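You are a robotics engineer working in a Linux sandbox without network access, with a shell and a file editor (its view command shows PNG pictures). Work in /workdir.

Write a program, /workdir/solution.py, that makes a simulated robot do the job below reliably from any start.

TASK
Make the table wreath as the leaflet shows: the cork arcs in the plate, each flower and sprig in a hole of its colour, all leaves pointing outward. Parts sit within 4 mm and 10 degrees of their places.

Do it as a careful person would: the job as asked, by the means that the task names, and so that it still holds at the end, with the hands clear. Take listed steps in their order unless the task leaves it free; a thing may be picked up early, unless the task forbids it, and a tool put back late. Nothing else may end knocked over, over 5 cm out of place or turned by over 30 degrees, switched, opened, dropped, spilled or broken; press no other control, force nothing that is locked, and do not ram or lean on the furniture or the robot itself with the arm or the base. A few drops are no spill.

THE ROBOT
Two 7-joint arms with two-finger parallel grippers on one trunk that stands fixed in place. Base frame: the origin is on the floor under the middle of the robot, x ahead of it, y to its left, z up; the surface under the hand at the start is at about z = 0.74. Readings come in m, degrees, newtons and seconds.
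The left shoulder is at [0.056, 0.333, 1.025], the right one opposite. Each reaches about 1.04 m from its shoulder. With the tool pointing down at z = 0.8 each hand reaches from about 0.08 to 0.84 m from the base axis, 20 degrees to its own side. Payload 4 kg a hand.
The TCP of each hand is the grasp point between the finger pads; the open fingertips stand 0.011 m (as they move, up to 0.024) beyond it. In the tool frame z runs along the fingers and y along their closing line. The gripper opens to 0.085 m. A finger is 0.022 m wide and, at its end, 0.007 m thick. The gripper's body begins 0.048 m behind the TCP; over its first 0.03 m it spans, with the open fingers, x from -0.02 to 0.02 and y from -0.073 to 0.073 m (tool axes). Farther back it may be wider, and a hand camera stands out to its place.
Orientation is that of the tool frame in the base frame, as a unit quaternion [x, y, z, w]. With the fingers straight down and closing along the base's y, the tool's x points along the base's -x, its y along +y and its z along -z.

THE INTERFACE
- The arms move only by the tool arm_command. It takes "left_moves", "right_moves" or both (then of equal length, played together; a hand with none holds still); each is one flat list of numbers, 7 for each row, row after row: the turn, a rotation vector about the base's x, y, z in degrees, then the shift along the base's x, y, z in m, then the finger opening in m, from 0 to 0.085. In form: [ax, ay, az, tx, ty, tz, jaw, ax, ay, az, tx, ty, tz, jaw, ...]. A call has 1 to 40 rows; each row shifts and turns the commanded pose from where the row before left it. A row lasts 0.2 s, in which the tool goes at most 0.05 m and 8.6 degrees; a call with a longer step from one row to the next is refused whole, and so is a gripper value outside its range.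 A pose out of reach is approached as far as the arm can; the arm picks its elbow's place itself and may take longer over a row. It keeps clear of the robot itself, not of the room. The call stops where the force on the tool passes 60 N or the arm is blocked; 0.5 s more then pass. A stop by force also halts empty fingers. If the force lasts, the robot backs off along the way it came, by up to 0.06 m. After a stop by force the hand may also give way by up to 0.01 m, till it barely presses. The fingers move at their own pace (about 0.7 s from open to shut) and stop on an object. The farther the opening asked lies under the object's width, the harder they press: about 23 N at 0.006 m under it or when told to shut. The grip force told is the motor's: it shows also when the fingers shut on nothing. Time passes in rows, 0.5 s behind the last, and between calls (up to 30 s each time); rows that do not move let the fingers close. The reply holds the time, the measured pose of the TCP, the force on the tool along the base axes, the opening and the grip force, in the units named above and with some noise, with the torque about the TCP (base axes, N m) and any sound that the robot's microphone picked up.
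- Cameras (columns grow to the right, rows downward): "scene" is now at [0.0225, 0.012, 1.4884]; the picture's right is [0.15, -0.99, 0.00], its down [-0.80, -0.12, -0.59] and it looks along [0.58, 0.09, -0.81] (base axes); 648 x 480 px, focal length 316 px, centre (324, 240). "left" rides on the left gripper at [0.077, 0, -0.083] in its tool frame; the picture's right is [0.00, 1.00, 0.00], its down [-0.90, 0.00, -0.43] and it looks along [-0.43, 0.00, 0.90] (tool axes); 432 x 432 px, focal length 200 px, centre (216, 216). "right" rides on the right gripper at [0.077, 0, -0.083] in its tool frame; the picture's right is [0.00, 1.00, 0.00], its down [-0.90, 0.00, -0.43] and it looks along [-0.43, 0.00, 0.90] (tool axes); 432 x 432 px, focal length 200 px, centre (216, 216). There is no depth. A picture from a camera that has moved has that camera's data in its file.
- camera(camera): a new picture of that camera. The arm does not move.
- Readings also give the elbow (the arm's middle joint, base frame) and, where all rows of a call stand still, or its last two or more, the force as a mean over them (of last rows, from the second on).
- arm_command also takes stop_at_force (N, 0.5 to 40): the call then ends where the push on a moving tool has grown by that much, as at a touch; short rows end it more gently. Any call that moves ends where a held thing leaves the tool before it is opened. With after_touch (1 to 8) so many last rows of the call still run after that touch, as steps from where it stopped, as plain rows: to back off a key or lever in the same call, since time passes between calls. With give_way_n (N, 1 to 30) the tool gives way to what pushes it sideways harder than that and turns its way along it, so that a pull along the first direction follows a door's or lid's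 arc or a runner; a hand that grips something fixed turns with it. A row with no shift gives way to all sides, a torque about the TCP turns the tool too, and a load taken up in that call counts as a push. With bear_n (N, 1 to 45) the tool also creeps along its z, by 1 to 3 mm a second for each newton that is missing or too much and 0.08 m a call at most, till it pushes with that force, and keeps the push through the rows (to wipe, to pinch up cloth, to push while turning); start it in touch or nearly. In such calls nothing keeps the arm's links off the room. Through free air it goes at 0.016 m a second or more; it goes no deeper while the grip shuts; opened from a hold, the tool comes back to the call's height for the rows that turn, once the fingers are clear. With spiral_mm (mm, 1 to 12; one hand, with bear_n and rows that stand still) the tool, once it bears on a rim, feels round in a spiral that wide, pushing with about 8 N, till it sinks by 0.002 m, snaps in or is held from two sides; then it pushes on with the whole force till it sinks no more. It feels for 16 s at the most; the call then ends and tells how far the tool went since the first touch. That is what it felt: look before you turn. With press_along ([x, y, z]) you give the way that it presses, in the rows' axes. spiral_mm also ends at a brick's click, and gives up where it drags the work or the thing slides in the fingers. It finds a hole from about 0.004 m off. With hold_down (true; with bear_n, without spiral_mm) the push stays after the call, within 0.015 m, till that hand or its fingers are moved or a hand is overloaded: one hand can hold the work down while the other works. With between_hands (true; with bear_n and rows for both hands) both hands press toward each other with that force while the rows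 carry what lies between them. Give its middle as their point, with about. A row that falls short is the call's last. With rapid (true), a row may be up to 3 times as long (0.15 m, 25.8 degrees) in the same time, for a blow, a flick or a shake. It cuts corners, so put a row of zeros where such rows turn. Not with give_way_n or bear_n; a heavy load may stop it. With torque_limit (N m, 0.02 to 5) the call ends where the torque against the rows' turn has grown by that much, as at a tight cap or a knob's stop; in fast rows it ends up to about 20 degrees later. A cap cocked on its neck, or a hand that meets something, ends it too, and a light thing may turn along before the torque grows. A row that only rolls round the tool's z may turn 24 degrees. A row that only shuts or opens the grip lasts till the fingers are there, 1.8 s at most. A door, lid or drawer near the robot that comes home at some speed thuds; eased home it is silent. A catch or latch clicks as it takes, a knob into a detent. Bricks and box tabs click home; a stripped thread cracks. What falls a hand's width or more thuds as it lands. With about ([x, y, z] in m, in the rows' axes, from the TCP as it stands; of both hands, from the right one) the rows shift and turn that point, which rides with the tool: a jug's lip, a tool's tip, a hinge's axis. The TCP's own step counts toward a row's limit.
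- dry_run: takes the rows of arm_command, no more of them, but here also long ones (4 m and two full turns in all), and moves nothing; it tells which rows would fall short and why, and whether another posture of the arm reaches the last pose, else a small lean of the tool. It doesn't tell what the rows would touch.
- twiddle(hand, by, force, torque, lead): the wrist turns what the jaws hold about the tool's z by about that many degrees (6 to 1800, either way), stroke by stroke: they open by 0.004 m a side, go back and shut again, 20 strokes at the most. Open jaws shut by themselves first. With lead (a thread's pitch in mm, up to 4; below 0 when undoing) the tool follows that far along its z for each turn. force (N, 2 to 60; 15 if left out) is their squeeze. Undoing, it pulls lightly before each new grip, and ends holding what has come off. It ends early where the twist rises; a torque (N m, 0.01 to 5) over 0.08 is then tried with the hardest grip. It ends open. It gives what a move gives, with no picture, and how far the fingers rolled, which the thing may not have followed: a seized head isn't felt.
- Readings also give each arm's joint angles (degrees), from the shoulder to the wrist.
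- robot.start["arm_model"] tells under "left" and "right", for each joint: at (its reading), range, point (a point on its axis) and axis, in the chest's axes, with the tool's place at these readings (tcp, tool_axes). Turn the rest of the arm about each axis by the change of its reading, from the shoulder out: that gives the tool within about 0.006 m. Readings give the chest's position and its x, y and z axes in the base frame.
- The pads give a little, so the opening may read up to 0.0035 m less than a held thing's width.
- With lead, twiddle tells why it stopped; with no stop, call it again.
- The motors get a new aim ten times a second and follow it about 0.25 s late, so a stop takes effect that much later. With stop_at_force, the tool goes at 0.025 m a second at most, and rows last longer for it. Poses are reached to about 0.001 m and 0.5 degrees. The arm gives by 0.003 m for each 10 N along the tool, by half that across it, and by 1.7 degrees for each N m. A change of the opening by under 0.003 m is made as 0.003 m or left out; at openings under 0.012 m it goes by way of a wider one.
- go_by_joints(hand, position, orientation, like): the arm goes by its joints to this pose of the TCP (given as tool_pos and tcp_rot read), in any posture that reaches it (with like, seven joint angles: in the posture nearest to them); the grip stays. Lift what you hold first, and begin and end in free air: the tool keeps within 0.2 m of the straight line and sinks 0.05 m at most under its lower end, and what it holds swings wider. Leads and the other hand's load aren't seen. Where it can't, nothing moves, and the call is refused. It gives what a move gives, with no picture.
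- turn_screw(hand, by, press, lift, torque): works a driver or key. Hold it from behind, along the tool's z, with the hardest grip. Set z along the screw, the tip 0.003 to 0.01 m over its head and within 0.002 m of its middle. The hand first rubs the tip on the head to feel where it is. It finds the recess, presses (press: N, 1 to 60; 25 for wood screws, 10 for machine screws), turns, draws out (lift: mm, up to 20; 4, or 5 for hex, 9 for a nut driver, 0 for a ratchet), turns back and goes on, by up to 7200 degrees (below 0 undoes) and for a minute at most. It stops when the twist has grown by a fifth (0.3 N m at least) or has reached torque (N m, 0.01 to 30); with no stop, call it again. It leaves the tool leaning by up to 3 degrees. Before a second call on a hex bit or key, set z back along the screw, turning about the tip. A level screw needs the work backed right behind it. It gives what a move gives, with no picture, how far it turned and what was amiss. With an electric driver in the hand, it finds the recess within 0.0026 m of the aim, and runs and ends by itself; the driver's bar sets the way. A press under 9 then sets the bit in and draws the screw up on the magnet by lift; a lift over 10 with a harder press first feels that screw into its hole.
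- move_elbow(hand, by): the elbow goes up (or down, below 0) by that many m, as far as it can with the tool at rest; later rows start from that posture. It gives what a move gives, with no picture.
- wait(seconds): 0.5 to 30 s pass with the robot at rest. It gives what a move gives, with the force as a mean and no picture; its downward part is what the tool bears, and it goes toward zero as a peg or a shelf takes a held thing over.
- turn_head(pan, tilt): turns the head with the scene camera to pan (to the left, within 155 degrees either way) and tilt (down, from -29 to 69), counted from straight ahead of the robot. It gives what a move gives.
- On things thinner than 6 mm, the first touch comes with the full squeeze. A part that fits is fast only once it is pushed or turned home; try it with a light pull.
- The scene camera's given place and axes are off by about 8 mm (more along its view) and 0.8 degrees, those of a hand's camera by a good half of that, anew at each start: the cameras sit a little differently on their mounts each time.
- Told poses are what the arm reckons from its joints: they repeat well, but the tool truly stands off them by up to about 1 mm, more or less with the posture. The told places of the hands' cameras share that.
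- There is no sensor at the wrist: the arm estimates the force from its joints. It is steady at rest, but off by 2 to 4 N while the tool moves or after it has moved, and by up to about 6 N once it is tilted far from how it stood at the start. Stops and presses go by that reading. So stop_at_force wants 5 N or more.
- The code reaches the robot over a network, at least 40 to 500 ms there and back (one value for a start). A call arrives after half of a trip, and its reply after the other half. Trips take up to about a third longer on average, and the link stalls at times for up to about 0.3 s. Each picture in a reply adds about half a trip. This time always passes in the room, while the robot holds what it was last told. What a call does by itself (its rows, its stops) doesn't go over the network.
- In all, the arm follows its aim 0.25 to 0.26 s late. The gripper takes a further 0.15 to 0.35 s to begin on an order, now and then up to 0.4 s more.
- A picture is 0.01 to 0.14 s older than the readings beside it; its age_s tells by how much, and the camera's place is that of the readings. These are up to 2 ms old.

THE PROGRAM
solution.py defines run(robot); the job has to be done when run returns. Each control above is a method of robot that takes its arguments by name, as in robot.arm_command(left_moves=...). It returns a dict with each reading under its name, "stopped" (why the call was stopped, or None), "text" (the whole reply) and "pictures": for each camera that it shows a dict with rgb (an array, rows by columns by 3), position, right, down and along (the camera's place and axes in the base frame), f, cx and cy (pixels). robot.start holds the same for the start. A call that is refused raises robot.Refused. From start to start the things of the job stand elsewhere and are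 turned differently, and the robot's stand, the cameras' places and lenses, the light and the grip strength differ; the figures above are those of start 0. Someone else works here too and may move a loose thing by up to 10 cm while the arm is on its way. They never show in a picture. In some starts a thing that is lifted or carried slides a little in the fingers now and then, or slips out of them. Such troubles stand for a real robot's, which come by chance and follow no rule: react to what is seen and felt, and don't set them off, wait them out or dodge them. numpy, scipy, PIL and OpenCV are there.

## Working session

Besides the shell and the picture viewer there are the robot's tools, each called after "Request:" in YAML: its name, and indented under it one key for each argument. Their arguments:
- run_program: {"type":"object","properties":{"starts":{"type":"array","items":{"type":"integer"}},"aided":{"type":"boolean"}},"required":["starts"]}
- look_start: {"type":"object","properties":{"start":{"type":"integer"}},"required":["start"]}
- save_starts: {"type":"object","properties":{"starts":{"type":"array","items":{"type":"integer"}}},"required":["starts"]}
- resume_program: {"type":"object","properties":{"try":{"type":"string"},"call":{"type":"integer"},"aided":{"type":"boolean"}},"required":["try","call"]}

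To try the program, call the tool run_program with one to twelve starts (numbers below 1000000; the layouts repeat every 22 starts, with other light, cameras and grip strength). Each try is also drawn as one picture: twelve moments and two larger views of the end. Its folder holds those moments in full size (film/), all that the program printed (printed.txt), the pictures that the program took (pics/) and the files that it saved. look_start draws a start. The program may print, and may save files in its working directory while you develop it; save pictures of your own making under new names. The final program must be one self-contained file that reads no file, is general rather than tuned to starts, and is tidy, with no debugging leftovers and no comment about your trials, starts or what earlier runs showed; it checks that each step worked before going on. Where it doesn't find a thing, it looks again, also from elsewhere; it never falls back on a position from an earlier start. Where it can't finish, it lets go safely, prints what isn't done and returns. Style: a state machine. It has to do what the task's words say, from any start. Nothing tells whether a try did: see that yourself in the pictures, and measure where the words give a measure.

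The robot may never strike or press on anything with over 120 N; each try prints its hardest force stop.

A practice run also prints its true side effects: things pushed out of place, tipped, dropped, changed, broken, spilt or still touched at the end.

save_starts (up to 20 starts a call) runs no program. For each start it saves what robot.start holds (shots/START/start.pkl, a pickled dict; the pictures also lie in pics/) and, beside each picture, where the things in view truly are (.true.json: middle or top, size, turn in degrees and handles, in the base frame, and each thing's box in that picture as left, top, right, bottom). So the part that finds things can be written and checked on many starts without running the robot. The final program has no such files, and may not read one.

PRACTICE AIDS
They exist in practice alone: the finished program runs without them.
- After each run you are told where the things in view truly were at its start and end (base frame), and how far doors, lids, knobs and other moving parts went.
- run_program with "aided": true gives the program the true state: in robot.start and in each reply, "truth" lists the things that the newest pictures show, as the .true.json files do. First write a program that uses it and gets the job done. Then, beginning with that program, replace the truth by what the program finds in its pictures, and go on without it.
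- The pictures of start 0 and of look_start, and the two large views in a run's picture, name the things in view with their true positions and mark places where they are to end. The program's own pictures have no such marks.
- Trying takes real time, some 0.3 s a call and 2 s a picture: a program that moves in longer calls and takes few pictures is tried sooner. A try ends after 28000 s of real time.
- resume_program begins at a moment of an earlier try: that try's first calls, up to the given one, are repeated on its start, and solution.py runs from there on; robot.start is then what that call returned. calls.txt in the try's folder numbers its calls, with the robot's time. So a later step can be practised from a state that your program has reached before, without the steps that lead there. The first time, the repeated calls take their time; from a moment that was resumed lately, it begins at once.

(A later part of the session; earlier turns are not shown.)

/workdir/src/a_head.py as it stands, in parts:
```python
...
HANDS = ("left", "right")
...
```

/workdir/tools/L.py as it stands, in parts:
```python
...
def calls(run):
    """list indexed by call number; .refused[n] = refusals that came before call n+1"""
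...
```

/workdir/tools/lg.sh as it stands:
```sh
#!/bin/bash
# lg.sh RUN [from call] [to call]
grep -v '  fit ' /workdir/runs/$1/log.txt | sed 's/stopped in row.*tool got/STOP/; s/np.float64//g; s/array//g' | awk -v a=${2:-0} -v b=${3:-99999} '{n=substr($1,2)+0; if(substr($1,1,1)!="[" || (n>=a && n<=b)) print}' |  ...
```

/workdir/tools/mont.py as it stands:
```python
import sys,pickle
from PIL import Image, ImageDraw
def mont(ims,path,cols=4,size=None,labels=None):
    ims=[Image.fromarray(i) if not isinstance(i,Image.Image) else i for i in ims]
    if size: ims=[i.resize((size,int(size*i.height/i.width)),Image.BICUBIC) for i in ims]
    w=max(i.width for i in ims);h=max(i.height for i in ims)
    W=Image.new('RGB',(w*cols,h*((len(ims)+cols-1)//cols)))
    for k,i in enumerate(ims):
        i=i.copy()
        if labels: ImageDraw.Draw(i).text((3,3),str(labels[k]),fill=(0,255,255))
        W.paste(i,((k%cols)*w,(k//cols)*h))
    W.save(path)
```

```bash
cd /workdir; W=170 tools/lg.sh 014_start3 680 | grep -v 'shift\|File\|^  \|\] [a-z_]*$' | cut -c1-150; tail -20 runs/014_start3/printed.txt
```

```text
[686 t1477 r1117]   held [0.53 0.02] mid [ 0.3 -0.1 14.3] moved [ 0.5 -0.2  0.1] [ 0.9 -2.6 -8.9]
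[689 t1484 r1124]   rings (0, 3) 3 1 [0.1 0.5] [0.1 0.5]
[695 t1490 r1133]   over -1.2 None slide 0.0 lateral [-0.5  0.1  1.2]
[699 t1495 r1140]   examine (0, 3) buttercup [0.77 0.01] [ 0.2 -1.7 -0.4] 0.0 0.0 TRUE [0.556, 0.002, 0.778] {'tilt': 0}
[703 t1503 r1148]   pick right crown 0 0.6 access [0.] [ 50.  51. -34.  72.  28.  65.  34.]
[707 t1514 r1157]   part buttercup [0.2891 0.2009 0.7759] 0 [519.64   0.83   0.     0.  ] [-0.2  0.2 -0.3] [-0.  0.  0.]
[711 t1520 r1161]   gripped crown 0.0341 [-0.1 -0.3  0. ]
[720 t1538 r1180]   held [0.62 0.02] mid [ 0.1 -0.  13.2] moved [ 0.3  0.2 -0.8] [-0.7 -1.7 -1.5]
[723 t1545 r1186]   rings (3, 3) 1 1 [0.4 0.2] [0.4 0.2]
[726 t1549 r1196]   over -0.8 None slide 0.0 lateral [-0.2  0.7  0.8]
[730 t1554 r1203]   examine (3, 3) buttercup [0.69 0.03] [ 1.2 -0.6  0. ] 0.0 0.0 TRUE [0.624, -0.112, 0.778] {'tilt': 0}
[735 t1567 r1212]   pick left crown 15 1.3 access [0.2] [-20.  48. -29.  78.  10.  51.  58.]
[738 t1576 r1216]   part buttercup [0.6581 0.2919 0.7748] 0 [546.84   0.86   0.     0.  ] [ 0.4 -0.1  0. ] [ 0. -0.  0.]
[744 t1583 r1221]   gripped crown 0.0329 [ 0.   0.2 -0. ]
[751 t1599 r1239]   held [0.65 0.01] mid [ 1.5 -0.1 13.4] moved [ 1.6  0.  -0.5] [ 2.8 -1.5 -5.4]
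[754 t1606 r1247]   rings (2, 3) 1 1 [ 0.4 -0.8] [ 0.4 -0.8]
[758 t1611 r1256]   over -1.2 None slide 0.0 lateral [-0.6 -0.3  1.2]
[762 t1616 r1260]   examine (2, 3) buttercup [0.86 0.01] [ 0.7 -1.2 -0.3] 0.0 0.0 TRUE [0.511, -0.179, 0.778] {'tilt': 0}
[775 t1653 r1279]   examine (3, 0) sprig [0.83 0.01] [-1.4 -1.4 -1. ] 1.2 1.4 
[775 t1653 r1280]   examine (2, 2) sprig [0.7  0.01] [-0.2  0.5  2. ] 1.7 4.3 
[775 t1653 r1281]   examine (3, 2) sprig [0.75 0.01] [-0.2 -1.  -0.1] -0.2 2.5 TRUE [0.632, -0.162, 0.775] {'tilt': 3} twist 0.8
[775 t1653 r1281]   examine (1, 0) sprig [0.76 0.02] [ 0.7  2.4 -0.8] 0.6 1.9 
[775 t1653 r1282]   examine (0, 0) sprig [0.8  0.01] [0.4 0.4 0.7] 2.6 3.1 TRUE [0.655, -0.07, 0.775] {'tilt': 4} twist 3.8
[775 t1653 r1282]   examine (0, 2) sprig [0.72 0.01] [0.8 1.2 1. ] -0.8 3.3 
[775 t1653 r1283]   examine (1, 2) sprig [0.73 0.01] [-1.1  2.   0. ] 0.7 3.0 
[775 t1653 r1284]   examine (2, 0) sprig [0.79 0.01] [-1.3  1.6  0.5] 3.5 3.1 TRUE [0.411, -0.109, 0.775] {'tilt': 4} twist 4.8
[775 t1653 r1284]   examine (0, 1) rose [0.9 0. ] [-1.3 -0.8  3.1] 0.0 0.0 TRUE [0.614, -0.04, 0.778] {'tilt': 0}
[775 t1653 r1285]   examine (1, 1) rose [0.9 0. ] [-0.1  2.6 -3. ] 0.0 0.0 TRUE [0.485, -0.008, 0.778] {'tilt': 0}
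[775 t1653 r1285]   examine (2, 1) rose [0.88 0.01] [ 0.5  0.5 -2. ] 0.0 0.0 TRUE [0.453, -0.137, 0.778] {'tilt': 0}
[775 t1653 r1286]   examine (3, 1) rose [0.91 0.  ] [-0.6  0.5 -0.1] 0.0 0.0 TRUE [0.581, -0.169, 0.778] {'tilt': 0}
[775 t1653 r1286]   examine (1, 3) buttercup [0.86 0.  ] [-0.3  1.4 -3.8] 0.0 0.0 TRUE [0.443, -0.066, 0.778] {'tilt': 0}
[775 t1653 r1286]   examine (0, 3) buttercup [0.77 0.01] [ 0.2  2.3 -0.7] 0.0 0.0 TRUE [0.556, 0.003, 0.778] {'tilt': 0}
[775 t1653 r1287]   examine (3, 3) buttercup [0.86 0.  ] [-1.   0.1  0.5] 0.0 0.0 TRUE [0.624, -0.112, 0.778] {'tilt': 0}
[775 t1653 r1287]   examine (2, 3) buttercup [0.85 0.  ] [ 0.7  1.9 -1.1] 0.0 0.0 TRUE [0.511, -0.179, 0.778] {'tilt': 0}
[779 t1670 r1293]   tamped 0.4
[795 t1711 r1315]   examine (3, 0) sprig [0.83 0.  ] [-1.4 -1.8 -1. ] 1.0 1.7 
[795 t1711 r1316]   examine (2, 2) sprig [0.71 0.01] [0.2 0.  2. ] 1.0 4.4 
[795 t1711 r1316]   examine (3, 2) sprig [0.76 0.01] [-0.4 -0.9 -0.6] -0.4 2.1 TRUE [0.632, -0.162, 0.775] {'tilt': 3} twist 0.8
[795 t1711 r1317]   examine (1, 0) sprig [0.75 0.03] [-0.3  1.1 -2.6] -0.9 1.8 
[795 t1711 r1318]   examine (0, 0) sprig [0.8 0. ] [ 0.6  0.2 -0.1] 2.6 2.4 TRUE [0.655, -0.07, 0.775] {'tilt': 4} twist 3.8
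[795 t1711 r1318]   examine (0, 2) sprig [0.72 0.01] [0.8 1.2 1. ] -1.1 3.5 
[795 t1711 r1318]   examine (1, 2) sprig [0.73 0.01] [-1.2  2.  -0. ] 0.7 3.0 
[795 t1711 r1319]   examine (2, 0) sprig [0.79 0.01] [-1.6  1.4  0.4] 3.6 3.3 TRUE [0.411, -0.109, 0.775] {'tilt': 4} twist 4.8
[795 t1711 r1319]   examine (0, 1) rose [0.91 0.  ] [-1.3 -0.9  2.7] 0.0 0.0 TRUE [0.614, -0.04, 0.778] {'tilt': 0}
[795 t1711 r1320]   examine (1, 1) rose [0.89 0.  ] [ 0.5  1.  -1.3] 0.0 0.0 TRUE [0.485, -0.008, 0.778] {'tilt': 0}
[795 t1711 r1320]   examine (2, 1) rose [0.88 0.01] [ 1.   0.5 -1.5] 0.0 0.0 TRUE [0.453, -0.137, 0.778] {'tilt': 0}
[795 t1711 r1320]   examine (3, 1) rose [0.91 0.  ] [-0.7  0.3 -0.3] 0.0 0.0 TRUE [0.581, -0.169, 0.778] {'tilt': 0}
[795 t1711 r1321]   examine (1, 3) buttercup [0.94 0.  ] [-1.2  1.3 -5. ] 0.0 0.0 TRUE [0.443, -0.066, 0.778] {'tilt': 0}
[795 t1711 r1321]   examine (0, 3) buttercup [0.79 0.01] [0.  0.4 1.1] 0.0 0.0 TRUE [0.556, 0.003, 0.778] {'tilt': 0}
[795 t1711 r1321]   examine (3, 3) buttercup [0.87 0.  ] [-0.7  0.1  0.6] 0.0 0.0 TRUE [0.624, -0.112, 0.778] {'tilt': 0}
[795 t1711 r1322]   examine (2, 3) buttercup [0.85 0.  ] [ 0.8  1.7 -1.4] 0.0 0.0 TRUE [0.511, -0.179, 0.778] {'tilt': 0}
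[796 t1722 r1326] The wreath is made.
[796 t1722 r1326] END {'go_by_joints': (246, 594), 'camera': (225, 123), 'arm_command': (325, 391)} cpu 220
[170] fetch_part: the sprig is not where it was | [205] fetch_part: the sprig is not where it was | [324] plant: the sprig did not go into its hole | [609] plant: the rose did not go into its hole | [796] The wreath is made. real 1326
```

```bash
cd /workdir; cat src/a_head.py src/b_tool.py src/e_rig.py
```

```text
"""Make the table wreath: cork arcs into the plate, then sprigs, roses and buttercups into their holes.

Lengths are in m and angles in degrees.  A pose is a 4 x 4 matrix.  A part's frame has its origin at the tip of the
stem, z up the stem and x along the leaf.
"""
import itertools
from collections import Counter, namedtuple

import cv2
import numpy as np
from scipy.optimize import least_squares
from scipy.spatial import cKDTree
from scipy.spatial.transform import Rotation

MM = 0.001
HANDS = ("left", "right")
OTHER = {"left": "right", "right": "left"}
SIDE = {"left": 1.0, "right": -1.0}
X, Y, Z = np.eye(3)
DOWN = np.diag([-1.0, 1.0, -1.0])
OPEN = 0.085
TABLE = 0.74


class Setback(Exception):
    """A step did not work out; the state machine decides how to go on."""


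# ---------------------------------------------------------------- geometry

def unit(v):
    v = np.asarray(v, float)
    return v / np.maximum(np.linalg.norm(v, axis=-1, keepdims=True), 1e-12)


def length(v):
    return np.linalg.norm(v, axis=-1)


def turn(axis, degrees):
    return Rotation.from_rotvec(unit(axis) * np.radians(degrees)).as_matrix()


def pose(place=(0, 0, 0), axes=np.eye(3)):
    T = np.eye(4)
    T[:3, :3], T[:3, 3] = axes, place
    return T


def inverse(T):
    return pose(-T[:3, :3].T @ T[:3, 3], T[:3, :3].T)


def apply(T, points):
    return np.asarray(points) @ T[:3, :3].T + T[:3, 3]


def shifted(T, by):
    return pose(T[:3, 3] + by, T[:3, :3])


def frame(z, y):
    """Axes with the given z, and y as near to the given one as can be."""
    z = unit(z)
    x = unit(np.cross(y, z))
    return np.stack([x, np.cross(z, x), z], axis=1)


def angle_between(a, b):
    return float(np.degrees(np.arccos(np.clip(unit(a) @ unit(b), -1, 1))))


def bearing(v):
    return float(np.degrees(np.arctan2(v[1], v[0])))


def heading(degrees):
    a = np.radians(degrees)
    return np.stack([np.cos(a), np.sin(a), np.zeros_like(a)], axis=-1)


def wrap(degrees, period=360.0):
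    return (degrees + period / 2) % period - period / 2


def difference(A, B):
    """The shift and the turn (a rotation vector in degrees) that take pose A to pose B."""
    return B[:3, 3] - A[:3, 3], np.degrees(Rotation.from_matrix(B[:3, :3] @ A[:3, :3].T).as_rotvec())


def blend(A, B, share):
    shift, spin = difference(A, B)
    return pose(A[:3, 3] + share * shift, Rotation.from_rotvec(np.radians(spin) * share).as_matrix() @ A[:3, :3])


# ---------------------------------------------------------------- the gripper's shape

CAMERA_MOUNT = pose((0.0768, 0, -0.0833), frame((-0.4305, 0, 0.9026), (-0.9026, 0, -0.4305)))
CORNERS = np.array(list(itertools.product((-1.0, 1.0), repeat=3)))
FINGER_AND_PALM_BOXES = 11


def tip_reach(opening):
    """How far the fingertips stand beyond the TCP."""
    return np.sqrt(0.057 ** 2 - ((opening - 0.013) / 2) ** 2) - 0.0328


def gripper_boxes(opening, narrowest=None):
    """Middles and half sizes of boxes in the tool frame that hold the gripper as it closes down to `narrowest`."""
    narrowest = opening if narrowest is None else narrowest
    inner, outer, tip = narrowest / 2 / MM, opening / 2 / MM, tip_reach(narrowest) / MM
    rear = tip_reach(opening) / MM
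    finger = [(-11, 11, inner, outer + 7.5, rear - 8, tip),
              (-11, 11, inner, outer + 12.5, rear - 39, tip - 7),
              (-19.5, 19.5, inner, outer + 31, rear - 58, tip - 39),
              (-19.5, 19.5, inner / 2, min(outer + 50, 76), rear - 76, tip - 58),
              (-19.5, 19.5, 0, min(outer + 62, 77), -100, tip - 74)]
    mirrored = [(x0, x1, -y1, -y0, z0, z1) for x0, x1, y0, y1, z0, z1 in finger]
    body = [(-20, 20, -30, 30, -80, -50), (-38, 38, -40, 40, -160, -78), (-56, -30, -25, 25, -124, -82),
            (30, 100, -19, 19, -125, -80), (30, 87, -46, 46, -180, -128), (-38, 38, -38, 38, -330, -160)]
    limits = np.array(finger + mirrored + body).reshape(-1, 3, 2) * MM
    return limits.mean(2), (limits[..., 1] - limits[..., 0]) / 2


def box_corners(boxes):
    return boxes[0][:, None] + boxes[1][:, None] * CORNERS


def box_edges(boxes):
    """Balls of no size along the edges of the boxes, closer together on the small ones."""
    points = []
    for corners, half in zip(box_corners(boxes), boxes[1]):
        for a, b in itertools.combinations(corners, 2):
            if np.count_nonzero(a != b) == 1:
                points.append(np.linspace(a, b, 2 + int(length(a - b) / np.clip(half.min(), 4 * MM, 20 * MM))))
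    return np.pad(np.concatenate(points), ((0, 0), (0, 1)))


def moved_balls(T, balls):
    return np.column_stack([apply(T, balls[:, :3]), balls[:, 3]])


def clearance(tool, boxes, balls, enough=0.02):
    """The gap between the gripper at the pose `tool` and balls (x, y, z, radius), counted up to `enough`."""
    local = ((balls[:, :3] - tool[:3, 3]) @ tool[:3, :3]).astype(np.float32)
    low, high = (boxes[0] - boxes[1]).min(0), (boxes[0] + boxes[1]).max(0)
    near = ((local > low - enough - balls[:, 3:]) & (local < high + enough + balls[:, 3:])).all(1)
    if not near.any():
        return enough
    beyond = np.abs(local[near, None] - boxes[0].astype(np.float32)) - boxes[1].astype(np.float32)
    gaps = np.sqrt((np.maximum(beyond, 0) ** 2).sum(2)) + np.minimum(beyond.max(2), 0)
    return min(enough, float((gaps.min(1) - balls[near, 3]).min()))


def headroom(tool, boxes):
    """How far the gripper's lowest corner is over the table."""
    return float(apply(tool, box_corners(boxes))[..., 2].min() - TABLE)

# ---------------------------------------------------------------- the robot

class Hand:
    """One arm with its gripper and camera.  Its poses are the true ones, as far as the calibration knows them."""

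    def __init__(self, rig, name, chest):
        self.rig, self.name, self.side = rig, name, SIDE[name]
        self.arm = Arm(rig.readings["arm_model"][name], chest)
        self.joint_offsets, self.base_offset = np.zeros(7), np.zeros(3)
        self.jaw = self.opening
        self.aim = self.tool
        self.load = np.zeros((0, 4))

    @property
    def other(self):
        return self.rig.hands[OTHER[self.name]]

    @property
    def joints(self):
        return np.array(self.rig.readings[self.name + "_joint angles"])

    @property
    def opening(self):
        return self.rig.readings[self.name + "_opening"]

    @property
    def tool(self):
        readings = self.rig.readings
        told = pose(readings[self.name + "_tool_pos"], Rotation.from_quat(readings[self.name + "_tcp_rot"]).as_matrix())
        return self.error(self.joints) @ told

    @property
    def boxes(self):
        return gripper_boxes(min(self.opening, OPEN))

    def error(self, q):
        """What takes a told pose to the true one in the posture q."""
        told, true = self.arm.forward([q, q + self.joint_offsets])[0]
        return shifted(true, self.base_offset) @ inverse(told)

    def rows(self, waypoints, step):
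        rows, last = [], self.aim
        for T in waypoints:
            shift, spin = difference(last, T)
            count = int(max(1, np.ceil(length(shift) / step), np.ceil(length(spin) / 8)))
            rows += [[*(spin / count), *(shift / count), self.jaw]] * count
            last = T
        return rows

    def play(self, rows, **options):
        for first in range(0, len(rows), 40):
            moves = [float(number) for row in rows[first:first + 40] for number in row]
            self.rig.readings = self.rig.robot.arm_command(**{self.name + "_moves": moves}, **options)
            if self.rig.readings["stopped"]:
                return False
        return True

    def line(self, *waypoints, step=0.035, **options):
        """Goes straight through the waypoints; tells whether it came to the last one."""
        free = self.play(self.rows(waypoints, step), **options)
        shift, spin = difference(self.tool, waypoints[-1])
        arrived = free and length(shift) < 4 * MM and length(spin) < 3
        self.aim = waypoints[-1] if arrived else self.tool
        return arrived

    def settle(self, T, within=0.4 * MM):
        """Goes to T and takes out what the arm misses it by."""
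        arrived = self.line(T)
        for _ in range(3):
            shift, spin = difference(self.tool, T)
            if not arrived or (length(shift) < within and length(spin) < 0.6):
                break
            self.play([[*(0.7 * spin), *(0.7 * shift), self.jaw]])
        return arrived

    def grip(self, opening):
        self.jaw = float(np.clip(opening, 0, OPEN))
        self.play([[0, 0, 0, 0, 0, 0, self.jaw]] * 3)

    def swing(self, q):
        """Goes to the posture q by the joints, or where that is refused by rows along the same way."""
        T = self.arm.forward(q)[0][0]
        try:
            self.rig.readings = self.rig.robot.go_by_joints(
                hand=self.name, position=T[:3, 3].tolist(), like=[float(angle) for angle in q],
                orientation=Rotation.from_matrix(T[:3, :3]).as_quat().tolist())
            self.aim = self.error(q) @ T
            if self.rig.readings["stopped"] or length(difference(self.tool, self.aim)[0]) > 4 * MM:
                self.aim = self.tool
        except self.rig.robot.Refused:
            way = np.linspace(self.joints, q, 2 + int(np.abs(q - self.joints).max() / 7))[1:]
            self.line(*self.arm.forward(way)[0])
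        shift, spin = difference(self.tool, T)
        if length(shift) > 0.01 or length(spin) > 5:
            raise Setback(f"the {self.name} arm found no way")


Sighting = namedtuple("Sighting", "camera joints told f centre rings")  # a ring is its arc, its hole and its pixel


class Rig:
    """The two hands and the three cameras."""

    def __init__(self, robot):
        self.robot, self.readings = robot, robot.start
        chest = pose(robot.start["chest position"], np.array(robot.start["chest axes"]).T)
        self.hands = {name: Hand(self, name, chest) for name in HANDS}
        self.mounts = {camera: np.eye(4) for camera in ("scene",) + HANDS}
        self.gains = {camera: np.ones(3) for camera in self.mounts}
        for camera, picture in robot.start["pictures"].items():
            self.gains[camera] = white_balance(self.view_of(camera, picture))
        self.sightings, self.sighted_arcs = [], []

    def look(self, camera):
        return self.view_of(camera, self.robot.camera(camera=camera)["pictures"][camera])

    def view_of(self, camera, picture):
        view = View(camera, picture, self.gains[camera])
        if camera in HANDS:
            view.joints = self.hands[camera].joints
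            self.place(view)
        for hand in self.hands.values():
            corners = apply(hand.tool, box_corners(hand.boxes))
            for box in corners[:FINGER_AND_PALM_BOXES] if hand.name == camera else corners:
                view.block(box)
        return view

    def place(self, view):
        view.pose = self.hands[view.camera].error(view.joints) @ view.told @ self.mounts[view.camera]

    def calibrate(self, views, z):
        """Adds the arcs that these views show at the height z to the sightings, and fits the hands to all of them."""
        first = len(self.sighted_arcs)
        for view in views:
            rings = []
            for arc in find_arcs(view, z):
                known = [k for k in range(first, len(self.sighted_arcs)) if same_arc(arc, self.sighted_arcs[k])]
                if not known:
                    known = [len(self.sighted_arcs)]
                    self.sighted_arcs.append(arc)
                rings += [(known[0], k, *view.project(ring)[0]) for k, ring in measure_rings(view, arc).items()]
            if rings:
                self.sightings.append(Sighting(view.camera, view.joints, view.told, view.f, view.centre, np.array(rings)))
        if self.sightings:
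            self.adjust()
        for view in views:
            self.place(view)

    def adjust(self):
        """Bundle adjustment of the camera mounts, the joints' offsets and the sighted arcs."""
        views = self.sightings
        rings = np.concatenate([view.rings for view in views])
        in_view = np.concatenate([[k] * len(view.rings) for k, view in enumerate(views)])
        on_arc, holes = rings[:, 0].astype(int), HOLES[rings[:, 1].astype(int)]
        by_hand = np.array([HANDS.index(view.camera) for view in views])
        told, arcs = np.array([view.told for view in views]), np.array(self.sighted_arcs)
        chains = [self.hands[view.camera].arm.forward(view.joints) for view in views]
        pivots, axes = (np.concatenate([chain[k] for chain in chains]) for k in (1, 2))
        levers = np.cross(axes, told[:, None, :3, 3] - pivots)
        lenses = np.array([[view.f, *view.centre] for view in views])[in_view]
        hand_spread = np.array([4 * MM] * 3 + [0.008] * 3 + [0.002] * 7 + [0.6 * MM] * 3)
        spread = np.concatenate([hand_spread, hand_spread, np.full(3 * len(views), 0.2 * MM),
                                 np.tile([0.02, 0.02, 0.1], len(arcs))])

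        def parts(x):
            hands, slack, moves = np.split(x * spread, [32, 32 + 3 * len(views)])
            return hands.reshape(2, 16), slack.reshape(-1, 3), moves.reshape(-1, 3)

        def residuals(x):
            hands, slack, moves = parts(x)
            own = hands[by_hand]
            sway = Rotation.from_rotvec((own[:, 6:13, None] * axes).sum(1)).as_matrix()
            R = sway @ told[:, :3, :3] @ Rotation.from_rotvec(own[:, 3:6]).as_matrix()
            eyes = (told[:, :3, 3] + (told[:, :3, :3] @ own[:, :3, None])[..., 0]
                    + (own[:, 6:13, None] * levers).sum(1) + own[:, 13:] + slack)
            turned = Rotation.from_rotvec(moves[:, 2:] * Z).as_matrix() @ arcs[:, :3, :3]
            places = (turned[on_arc] @ holes[..., None])[..., 0] + (arcs[:, :3, 3] + moves * (X + Y))[on_arc]
            local = ((places - eyes[in_view])[:, None] @ R[in_view])[:, 0]
            miss = (lenses[:, 1:] + lenses[:, :1] * local[:, :2] / local[:, 2:] - rings[:, 2:]) / 0.15
            softened = miss / (1 + (miss ** 2).sum(1, keepdims=True) / 4) ** 0.35
            return np.concatenate([softened.ravel(), x])

        fit = least_squares(residuals, np.zeros(len(spread)), method="lm", max_nfev=60 * len(spread))
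        hands, _, moves = parts(fit.x)
        self.sighted_arcs = [pose(arc[:3, 3] + move * (X + Y), turn(Z, np.degrees(move[2])) @ arc[:3, :3])
                             for arc, move in zip(arcs, moves)]
        for name, own in zip(HANDS, hands):
            hand = self.hands[name]
            self.mounts[name] = pose(own[:3], Rotation.from_rotvec(own[3:6]).as_matrix())
            hand.joint_offsets, hand.base_offset = np.degrees(own[6:13]), own[13:]
            hand.aim = hand.tool
```

View /workdir/runs/014_start3/film.png

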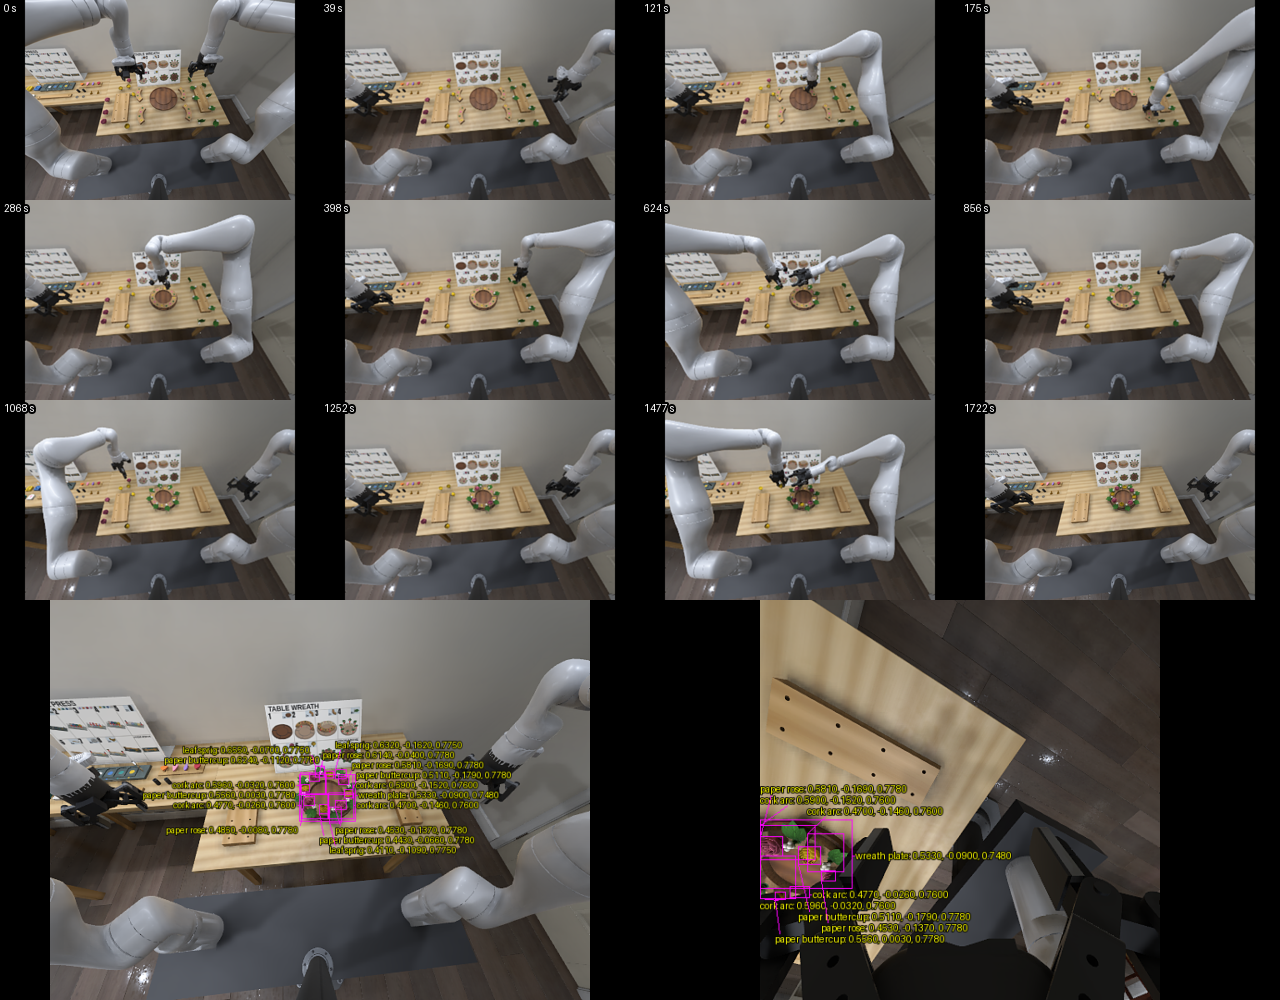

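```bash
cd /workdir; cat tools/L.py | head -80; cat exp/rec.py; cat > tmp/gf.py <<'E'
import sys; sys.path.insert(0,'tools')
from L import *
for run in ['013_start0','014_start3','014_start5']:
    C=calls(run)
    print(run,len(C), type(C[0]), [type(x) for x in C[1]])
    break
E
python3 tmp/gf.py
```

```text
import glob,sys,pickle,numpy as np
sys.path.insert(0,'/workdir/tools')
for _f in sorted(glob.glob('/workdir/src/[a-z]_*.py')):
    exec(compile(open(_f).read(),_f,'exec'),globals())
from mont import mont
exec(open('/workdir/exp/state.py').read())
def _state(job,state): print(state.__name__)
np.set_printoptions(precision=4,suppress=True,linewidth=170)
def start(s): return pickle.load(open(f'/workdir/shots/{s}/start.pkl','rb'))
def log(run): return pickle.load(open(glob.glob(f'/workdir/runs/{run}*/log.pkl')[0],'rb'))
class FakeRobot:
    def __init__(s,S): s.start=S
def replay(rig,entry):
    tag,cam,o,rd=entry[:4]; rig.readings=rd; return rig.view_of(cam,o['pictures'][cam])
from PIL import Image
class Calls(list): pass
def calls(run):
    """list indexed by call number; .refused[n] = refusals that came before call n+1"""
    d=glob.glob(f'/workdir/runs/{run}')[0]; out=Calls(); out.refused={}
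    import os
    base=int(open(d+'/resumed.txt').read().split()[1]) if os.path.exists(d+'/resumed.txt') else 0
    out+=[('none',{},{})]*base
    with open(d+'/calls.pkl','rb') as f:
        while True:
            try: e=pickle.load(f)
            except (EOFError,pickle.UnpicklingError): break
            if isinstance(e[2],dict) or run in ('012_start0',): out.append(e)
            else: out.refused.setdefault(len(out)-1,[]).append(e)
    pics=sorted(glob.glob(d+'/pics/*.png'),key=lambda p:int(os.path.basename(p).split('_')[0]))
    for c in ('scene','left','right'):
        if not base and c in out[0][2].get('pictures',{}): out[0][2]['pictures'][c]['rgb']=np.array(Image.open(f'{d}/pics/000_{c}.png').convert('RGB'))
    want=[p for n,kw,o in out[base+1:] if isinstance(o,dict) for p in o.get('pictures',{}).values()]
    for p,f in zip(want,pics[len(pics)-len(want):]): p['file']=f
    return out
def loadpic(p):
    if 'rgb' not in p: p['rgb']=np.array(Image.open(p['file']).convert('RGB'))
    return p
def views_of(C,rig,upto=10**9,first=0):
    out=[]
    for i,(n,kw,o) in enumerate(C[:upto]):
        if not isinstance(o,dict): continue
        if 'left_tool_pos' in o: rig.readings=o
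        if n=='camera' and i>=first: v=rig.view_of(kw['camera'],loadpic(o['pictures'][kw['camera']])); v.n=i; v.truth=o.get('truth'); out.append(v)
    return out
def truth_of(C):
    T={}
    for n,kw,o in C:
        if isinstance(o,dict):
            for t in o.get('truth') or []: T[(t['name'],tuple(t['centre']))]=t
    return list(T.values())
import os
if os.path.exists('/workdir/tmp/a.png'): os.remove('/workdir/tmp/a.png')
def masks(view,near,half=0.05,size=130):
    c,d=view.project(near); r=half*view.f/d; k=size/2/r; M=np.array([[k,0,size/2-k*c[0]],[0,k,size/2-k*c[1]]])
    im=cv2.warpAffine(view.rgb.clip(0,255).astype(np.uint8),M,(size,size),flags=cv2.INTER_CUBIC); o=im//3
    o[cv2.warpAffine(view.blocked,M,(size,size))>0]=(0,0,90)
    for n,col in (('white',(220,220,255)),('pink',(255,0,128)),('yellow',(255,255,0)),('green',(0,255,0))): o[cv2.warpAffine(view.scores[n],M,(size,size))>0]=col
    return [im,o]
class Stop(BaseException): pass
class Replay:
    class Refused(Exception): pass
    def __init__(s,C,upto,hook=None): s.C=C; s.start=C[0][2]; s.n=0; s.upto=upto; s.hook=hook
    def __getattr__(s,name):
        def call(**kw):
            if s.hook: s.hook(s.n)
            pend=s.C.refused.get(s.n)
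            if pend and pend[0][0]==name: raise s.Refused(pend.pop(0)[2])
            s.n+=1
            if s.n>s.upto: raise Stop()
            n,k,o=s.C[s.n]
            if n!=name: print('DIVERGED',s.n,n,name); raise Stop()
            if not isinstance(o,dict): raise s.Refused(o)
            for p in o.get('pictures',{}).values(): loadpic(p)
            return o
        return call
def job_at(C,upto,hook=None,quiet=True):
    r=Replay(C,upto); j=Job(r)
    if hook: r.hook=lambda n:hook(j,n)
    import io,contextlib
    try:

# ---- dev only
import pickle as _pk, time as _tm, os as _os, glob as _gl
np.set_printoptions(precision=4,suppress=True,linewidth=170,legacy='1.25')
_PREP=None; _LIMIT=10**9; _RESUME=None; _STOP=None
exec(open('/workdir/exp/state.py').read())
class _Rec:
    def __init__(s,r):
        s._r=r; s.Refused=r.Refused; s.start=r.start; s._f=open('calls.pkl','wb'); s.n=0; s.t=0; s._put('start',{},r.start); s.t0=_tm.time(); s.truth={}; s.spent={}
    def _put(s,name,kw,o):
        if isinstance(o,dict):
            o=dict(o); s.t=o.get('t',s.t)
            if 'pictures' in o: o['pictures']={c:{k:v for k,v in p.items() if k!='rgb'} for c,p in o['pictures'].items()}
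        _pk.dump((name,kw,o),s._f); s._f.flush()
    def __getattr__(s,name):
        def call(**kw):
            t=_tm.time()
            try: o=getattr(s._r,name)(**kw)
            except s.Refused as e: s._put(name,kw,str(e)); print('  REFUSED',name,str(e)[:150]); raise
            s.truth=o.get('truth') or s.truth; s.n+=1; s._put(name,kw,o); a=s.spent.setdefault(name,[0,0]); a[0]+=1; a[1]+=_tm.time()-t
            if s.n>=_LIMIT: raise KeyError('call limit')
            if o.get('stopped') and 'stop_at_force' not in kw: print('  STOPPED',name,o['stopped'][:90])
            return o
        return call
def _state(job,state):
    if state.__name__ not in ('choose','carry','recover'): print(state.__name__)
    if state.__name__=='choose':
        _dump(job,'state_%04d.pkl'%job.rig.robot.n)
        if _STOP and eval(_STOP): raise KeyError('stop condition')
_print=print
def run(robot):
    import traceback
    r=_N[0]=_Rec(robot); f=open('log.txt','w'); loud=[]
    def p(*a):
        _print('[%d t%.0f r%.0f]'%(r.n,r.t,_tm.time()-r.t0),*a,file=f,flush=True)
        if isinstance(a[0],str) and not a[0].startswith(' ') and (': ' in a[0] or 'wreath is' in a[0]): loud.append('[%d] %s'%(r.n,a[0][:90]))
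    globals()['print']=p
    try:
        if _RESUME:
            job=_load('/workdir/runs/%s/state_%04d.pkl'%_RESUME,r); r.n=_RESUME[1]; open('resumed.txt','w').write('%s %d'%_RESUME)
        else: job=Job(r)
        if _PREP: exec(_PREP)
        job.run()
    except Exception: f.write(traceback.format_exc()); loud.append(traceback.format_exc()[-300:] if 'KeyError' not in traceback.format_exc()[-40:] else 'limit')
    finally: p('END',{k:(v[0],round(v[1])) for k,v in r.spent.items()},'cpu %.0f'%_tm.process_time()); _print(' | '.join(loud[:6]+(['...%d...'%len(loud)]+loud[-2:] if len(loud)>6 else [])),'real %.0f'%(_tm.time()-r.t0))
013_start0 435 <class 'tuple'> [<class 'str'>, <class 'dict'>, <class 'dict'>]
```

```bash
cd /workdir; cat > tmp/gf.py <<'E'
import sys; sys.path.insert(0,'tools')
from L import *
for run in ['013_start0','014_start3','014_start5']:
    C=calls(run)
    print(run)
    prev={'left':0,'right':0}
    for i,(n,kw,o) in enumerate(C):
        if not isinstance(o,dict) or 'left_opening' not in o: continue
        for h in HANDS:
            f=o[h+'_grasp_force']; w=o[h+'_opening']
            if f>3 and 0.028<w<0.041:
                if prev[h]==0: print('\n ',i,h,end=' ')
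                print('%.1f/%.0f'%(w*1000,f),end=' ')
                prev[h]=1
            else: prev[h]=0
    print()
E
python3 tmp/gf.py; cat runs/014_start3/calls.txt | sed -n '495,498p' | cut -c1-400; ls runs/014_start3/film
```

```text
013_start0

  150 left 38.7/22 38.7/23 38.7/23 37.6/22 37.6/23 37.6/22 37.6/23 37.6/23 37.6/23 37.6/22 37.6/22 37.6/23 37.6/24 37.6/23 37.6/23 
  192 left 38.7/23 38.7/23 38.7/23 38.7/23 38.7/23 38.7/22 38.7/23 38.7/23 38.7/23 
  227 left 38.5/22 38.5/23 38.5/23 38.5/23 38.5/23 38.5/23 38.5/23 38.5/22 38.5/23 38.5/22 
  256 left 38.5/23 38.5/23 38.5/23 38.5/24 38.5/23 38.5/23 38.5/22 38.5/23 38.5/23 38.5/23 38.5/23 
  290 left 34.8/23 34.8/23 34.8/23 34.8/22 34.8/23 34.8/23 34.8/22 34.8/23 34.8/23 
  319 left 35.6/23 35.6/23 35.6/22 35.6/23 35.6/24 35.6/22 35.6/23 35.6/23 35.6/23 35.6/22 35.6/22 35.6/22 
  351 left 34.8/23 34.8/23 34.8/23 34.8/22 34.8/23 34.8/23 34.8/23 34.8/23 34.8/22 34.8/23 34.8/23 
  363 right 36.1/23 35.2/22 35.2/23 35.2/22 35.2/23 35.2/23 35.2/23 35.2/22 35.2/23 35.2/22 35.2/23 35.2/22 
  399 left 36.3/23 36.3/23 36.3/23 36.3/23 36.3/22 36.3/23 35.6/21 35.6/21 35.6/21 35.6/22 35.6/21 35.6/21 35.6/21 35.6/21 35.6/21 35.6/21 35.6/21 35.6/22 35.6/21 35.6/21 35.6/21 35.6/20 
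014_start3

  497 left 37.9/27 37.9/27 37.9/27 37.7/27 37.7/27 37.7/27 37.7/27 37.7/27 37.7/26 37.7/26 37.7/26 37.7/27 
  528 left 39.1/29 39.1/29 39.1/28 39.1/28 39.1/29 39.1/29 39.1/28 39.1/28 39.1/29 
  556 left 36.5/29 36.5/29 36.0/29 36.0/29 36.0/29 36.0/29 36.0/29 36.0/29 36.0/29 36.0/29 36.0/29 36.0/29 
  589 right 38.4/28 38.4/29 38.4/28 38.4/28 38.4/29 38.4/28 38.4/29 38.4/28 38.4/28 38.4/28 38.4/29 38.4/28 38.4/28 38.4/29 38.4/29 38.4/28 38.4/28 38.4/29 38.4/28 38.4/28 38.4/28 38.4/29 38.4/29 38.4/28 
  638 left 34.3/26 34.3/26 34.3/26 34.1/26 34.1/26 34.1/27 34.1/26 34.1/26 34.1/26 34.1/26 34.1/26 34.1/26 34.1/26 34.1/26 34.1/26 34.1/26 
  679 left 34.8/29 34.3/28 34.3/29 34.3/29 34.3/28 34.3/29 34.3/29 34.3/29 34.3/29 34.3/29 34.3/29 34.3/29 
  711 right 34.1/29 33.6/28 33.6/29 33.6/28 33.6/29 33.6/29 33.6/28 33.6/29 33.6/28 33.6/29 33.6/28 
  744 left 32.9/29 32.9/29 32.9/29 32.9/29 32.9/29 32.9/29 32.9/28 32.9/28 32.9/29 32.4/28 
014_start5

  706 left 35.9/38 35.6/38 35.6/39 34.8/39 34.8/38 34.8/39 34.8/39 34.8/38 34.8/39 34.8/39 34.8/40 34.8/39 
  737 left 34.3/34 34.3/33 34.3/33 34.1/31 33.5/32 33.5/31 33.5/31 33.5/31 33.5/31 33.5/30 33.5/32 33.5/31 
  771 left 35.6/39 35.6/39 35.1/38 35.1/39 35.1/39 35.1/39 35.1/39 35.1/38 35.1/39 35.1/39 35.1/39 35.1/39 35.1/39 
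  803 left 36.9/36 36.9/35 36.9/35 36.9/36 36.9/35 36.9/36 36.9/36 36.9/36 36.9/35 36.9/35 36.9/36 36.9/36 36.9/35 36.9/36 36.9/35 36.9/36 36.9/36 36.9/35 36.9/35 36.9/36 36.9/35 36.9/35 36.9/36 
  851 left 32.0/39 32.0/39 32.0/39 31.2/39 31.2/39 31.2/39 31.2/39 31.2/39 31.2/39 31.2/39 31.2/39 31.2/39 31.2/39 31.2/39 31.2/39 31.2/38 31.2/39 31.2/39 31.2/39 31.2/39 31.2/39 31.2/39 31.2/39 
  898 left 32.8/39 32.5/39 32.5/39 32.5/39 32.5/39 32.5/39 32.5/39 32.5/39 32.5/39 32.5/39 32.5/39 32.5/39 
  929 left 33.3/39 33.3/38 33.3/39 33.3/38 33.3/38 32.8/40 32.8/39 32.8/38 32.8/39 32.8/39 32.5/39 32.5/38 
  960 left 33.3/39 33.3/39 32.8/39 31.7/39 31.7/39 31.7/39 31.7/39 31.7/38 31.7/39 31.7/38 
495 1088.6 s arm_command
496 1089.4 s arm_command
497 1091.2 s arm_command
498 1093.0 s arm_command
00_0s.png
01_39s.png
02_121s.png
03_175s.png
04_286s.png
05_398s.png
06_624s.png
07_856s.png
08_1068s.png
09_1252s.png
10_1477s.png
11_1722s.png
```

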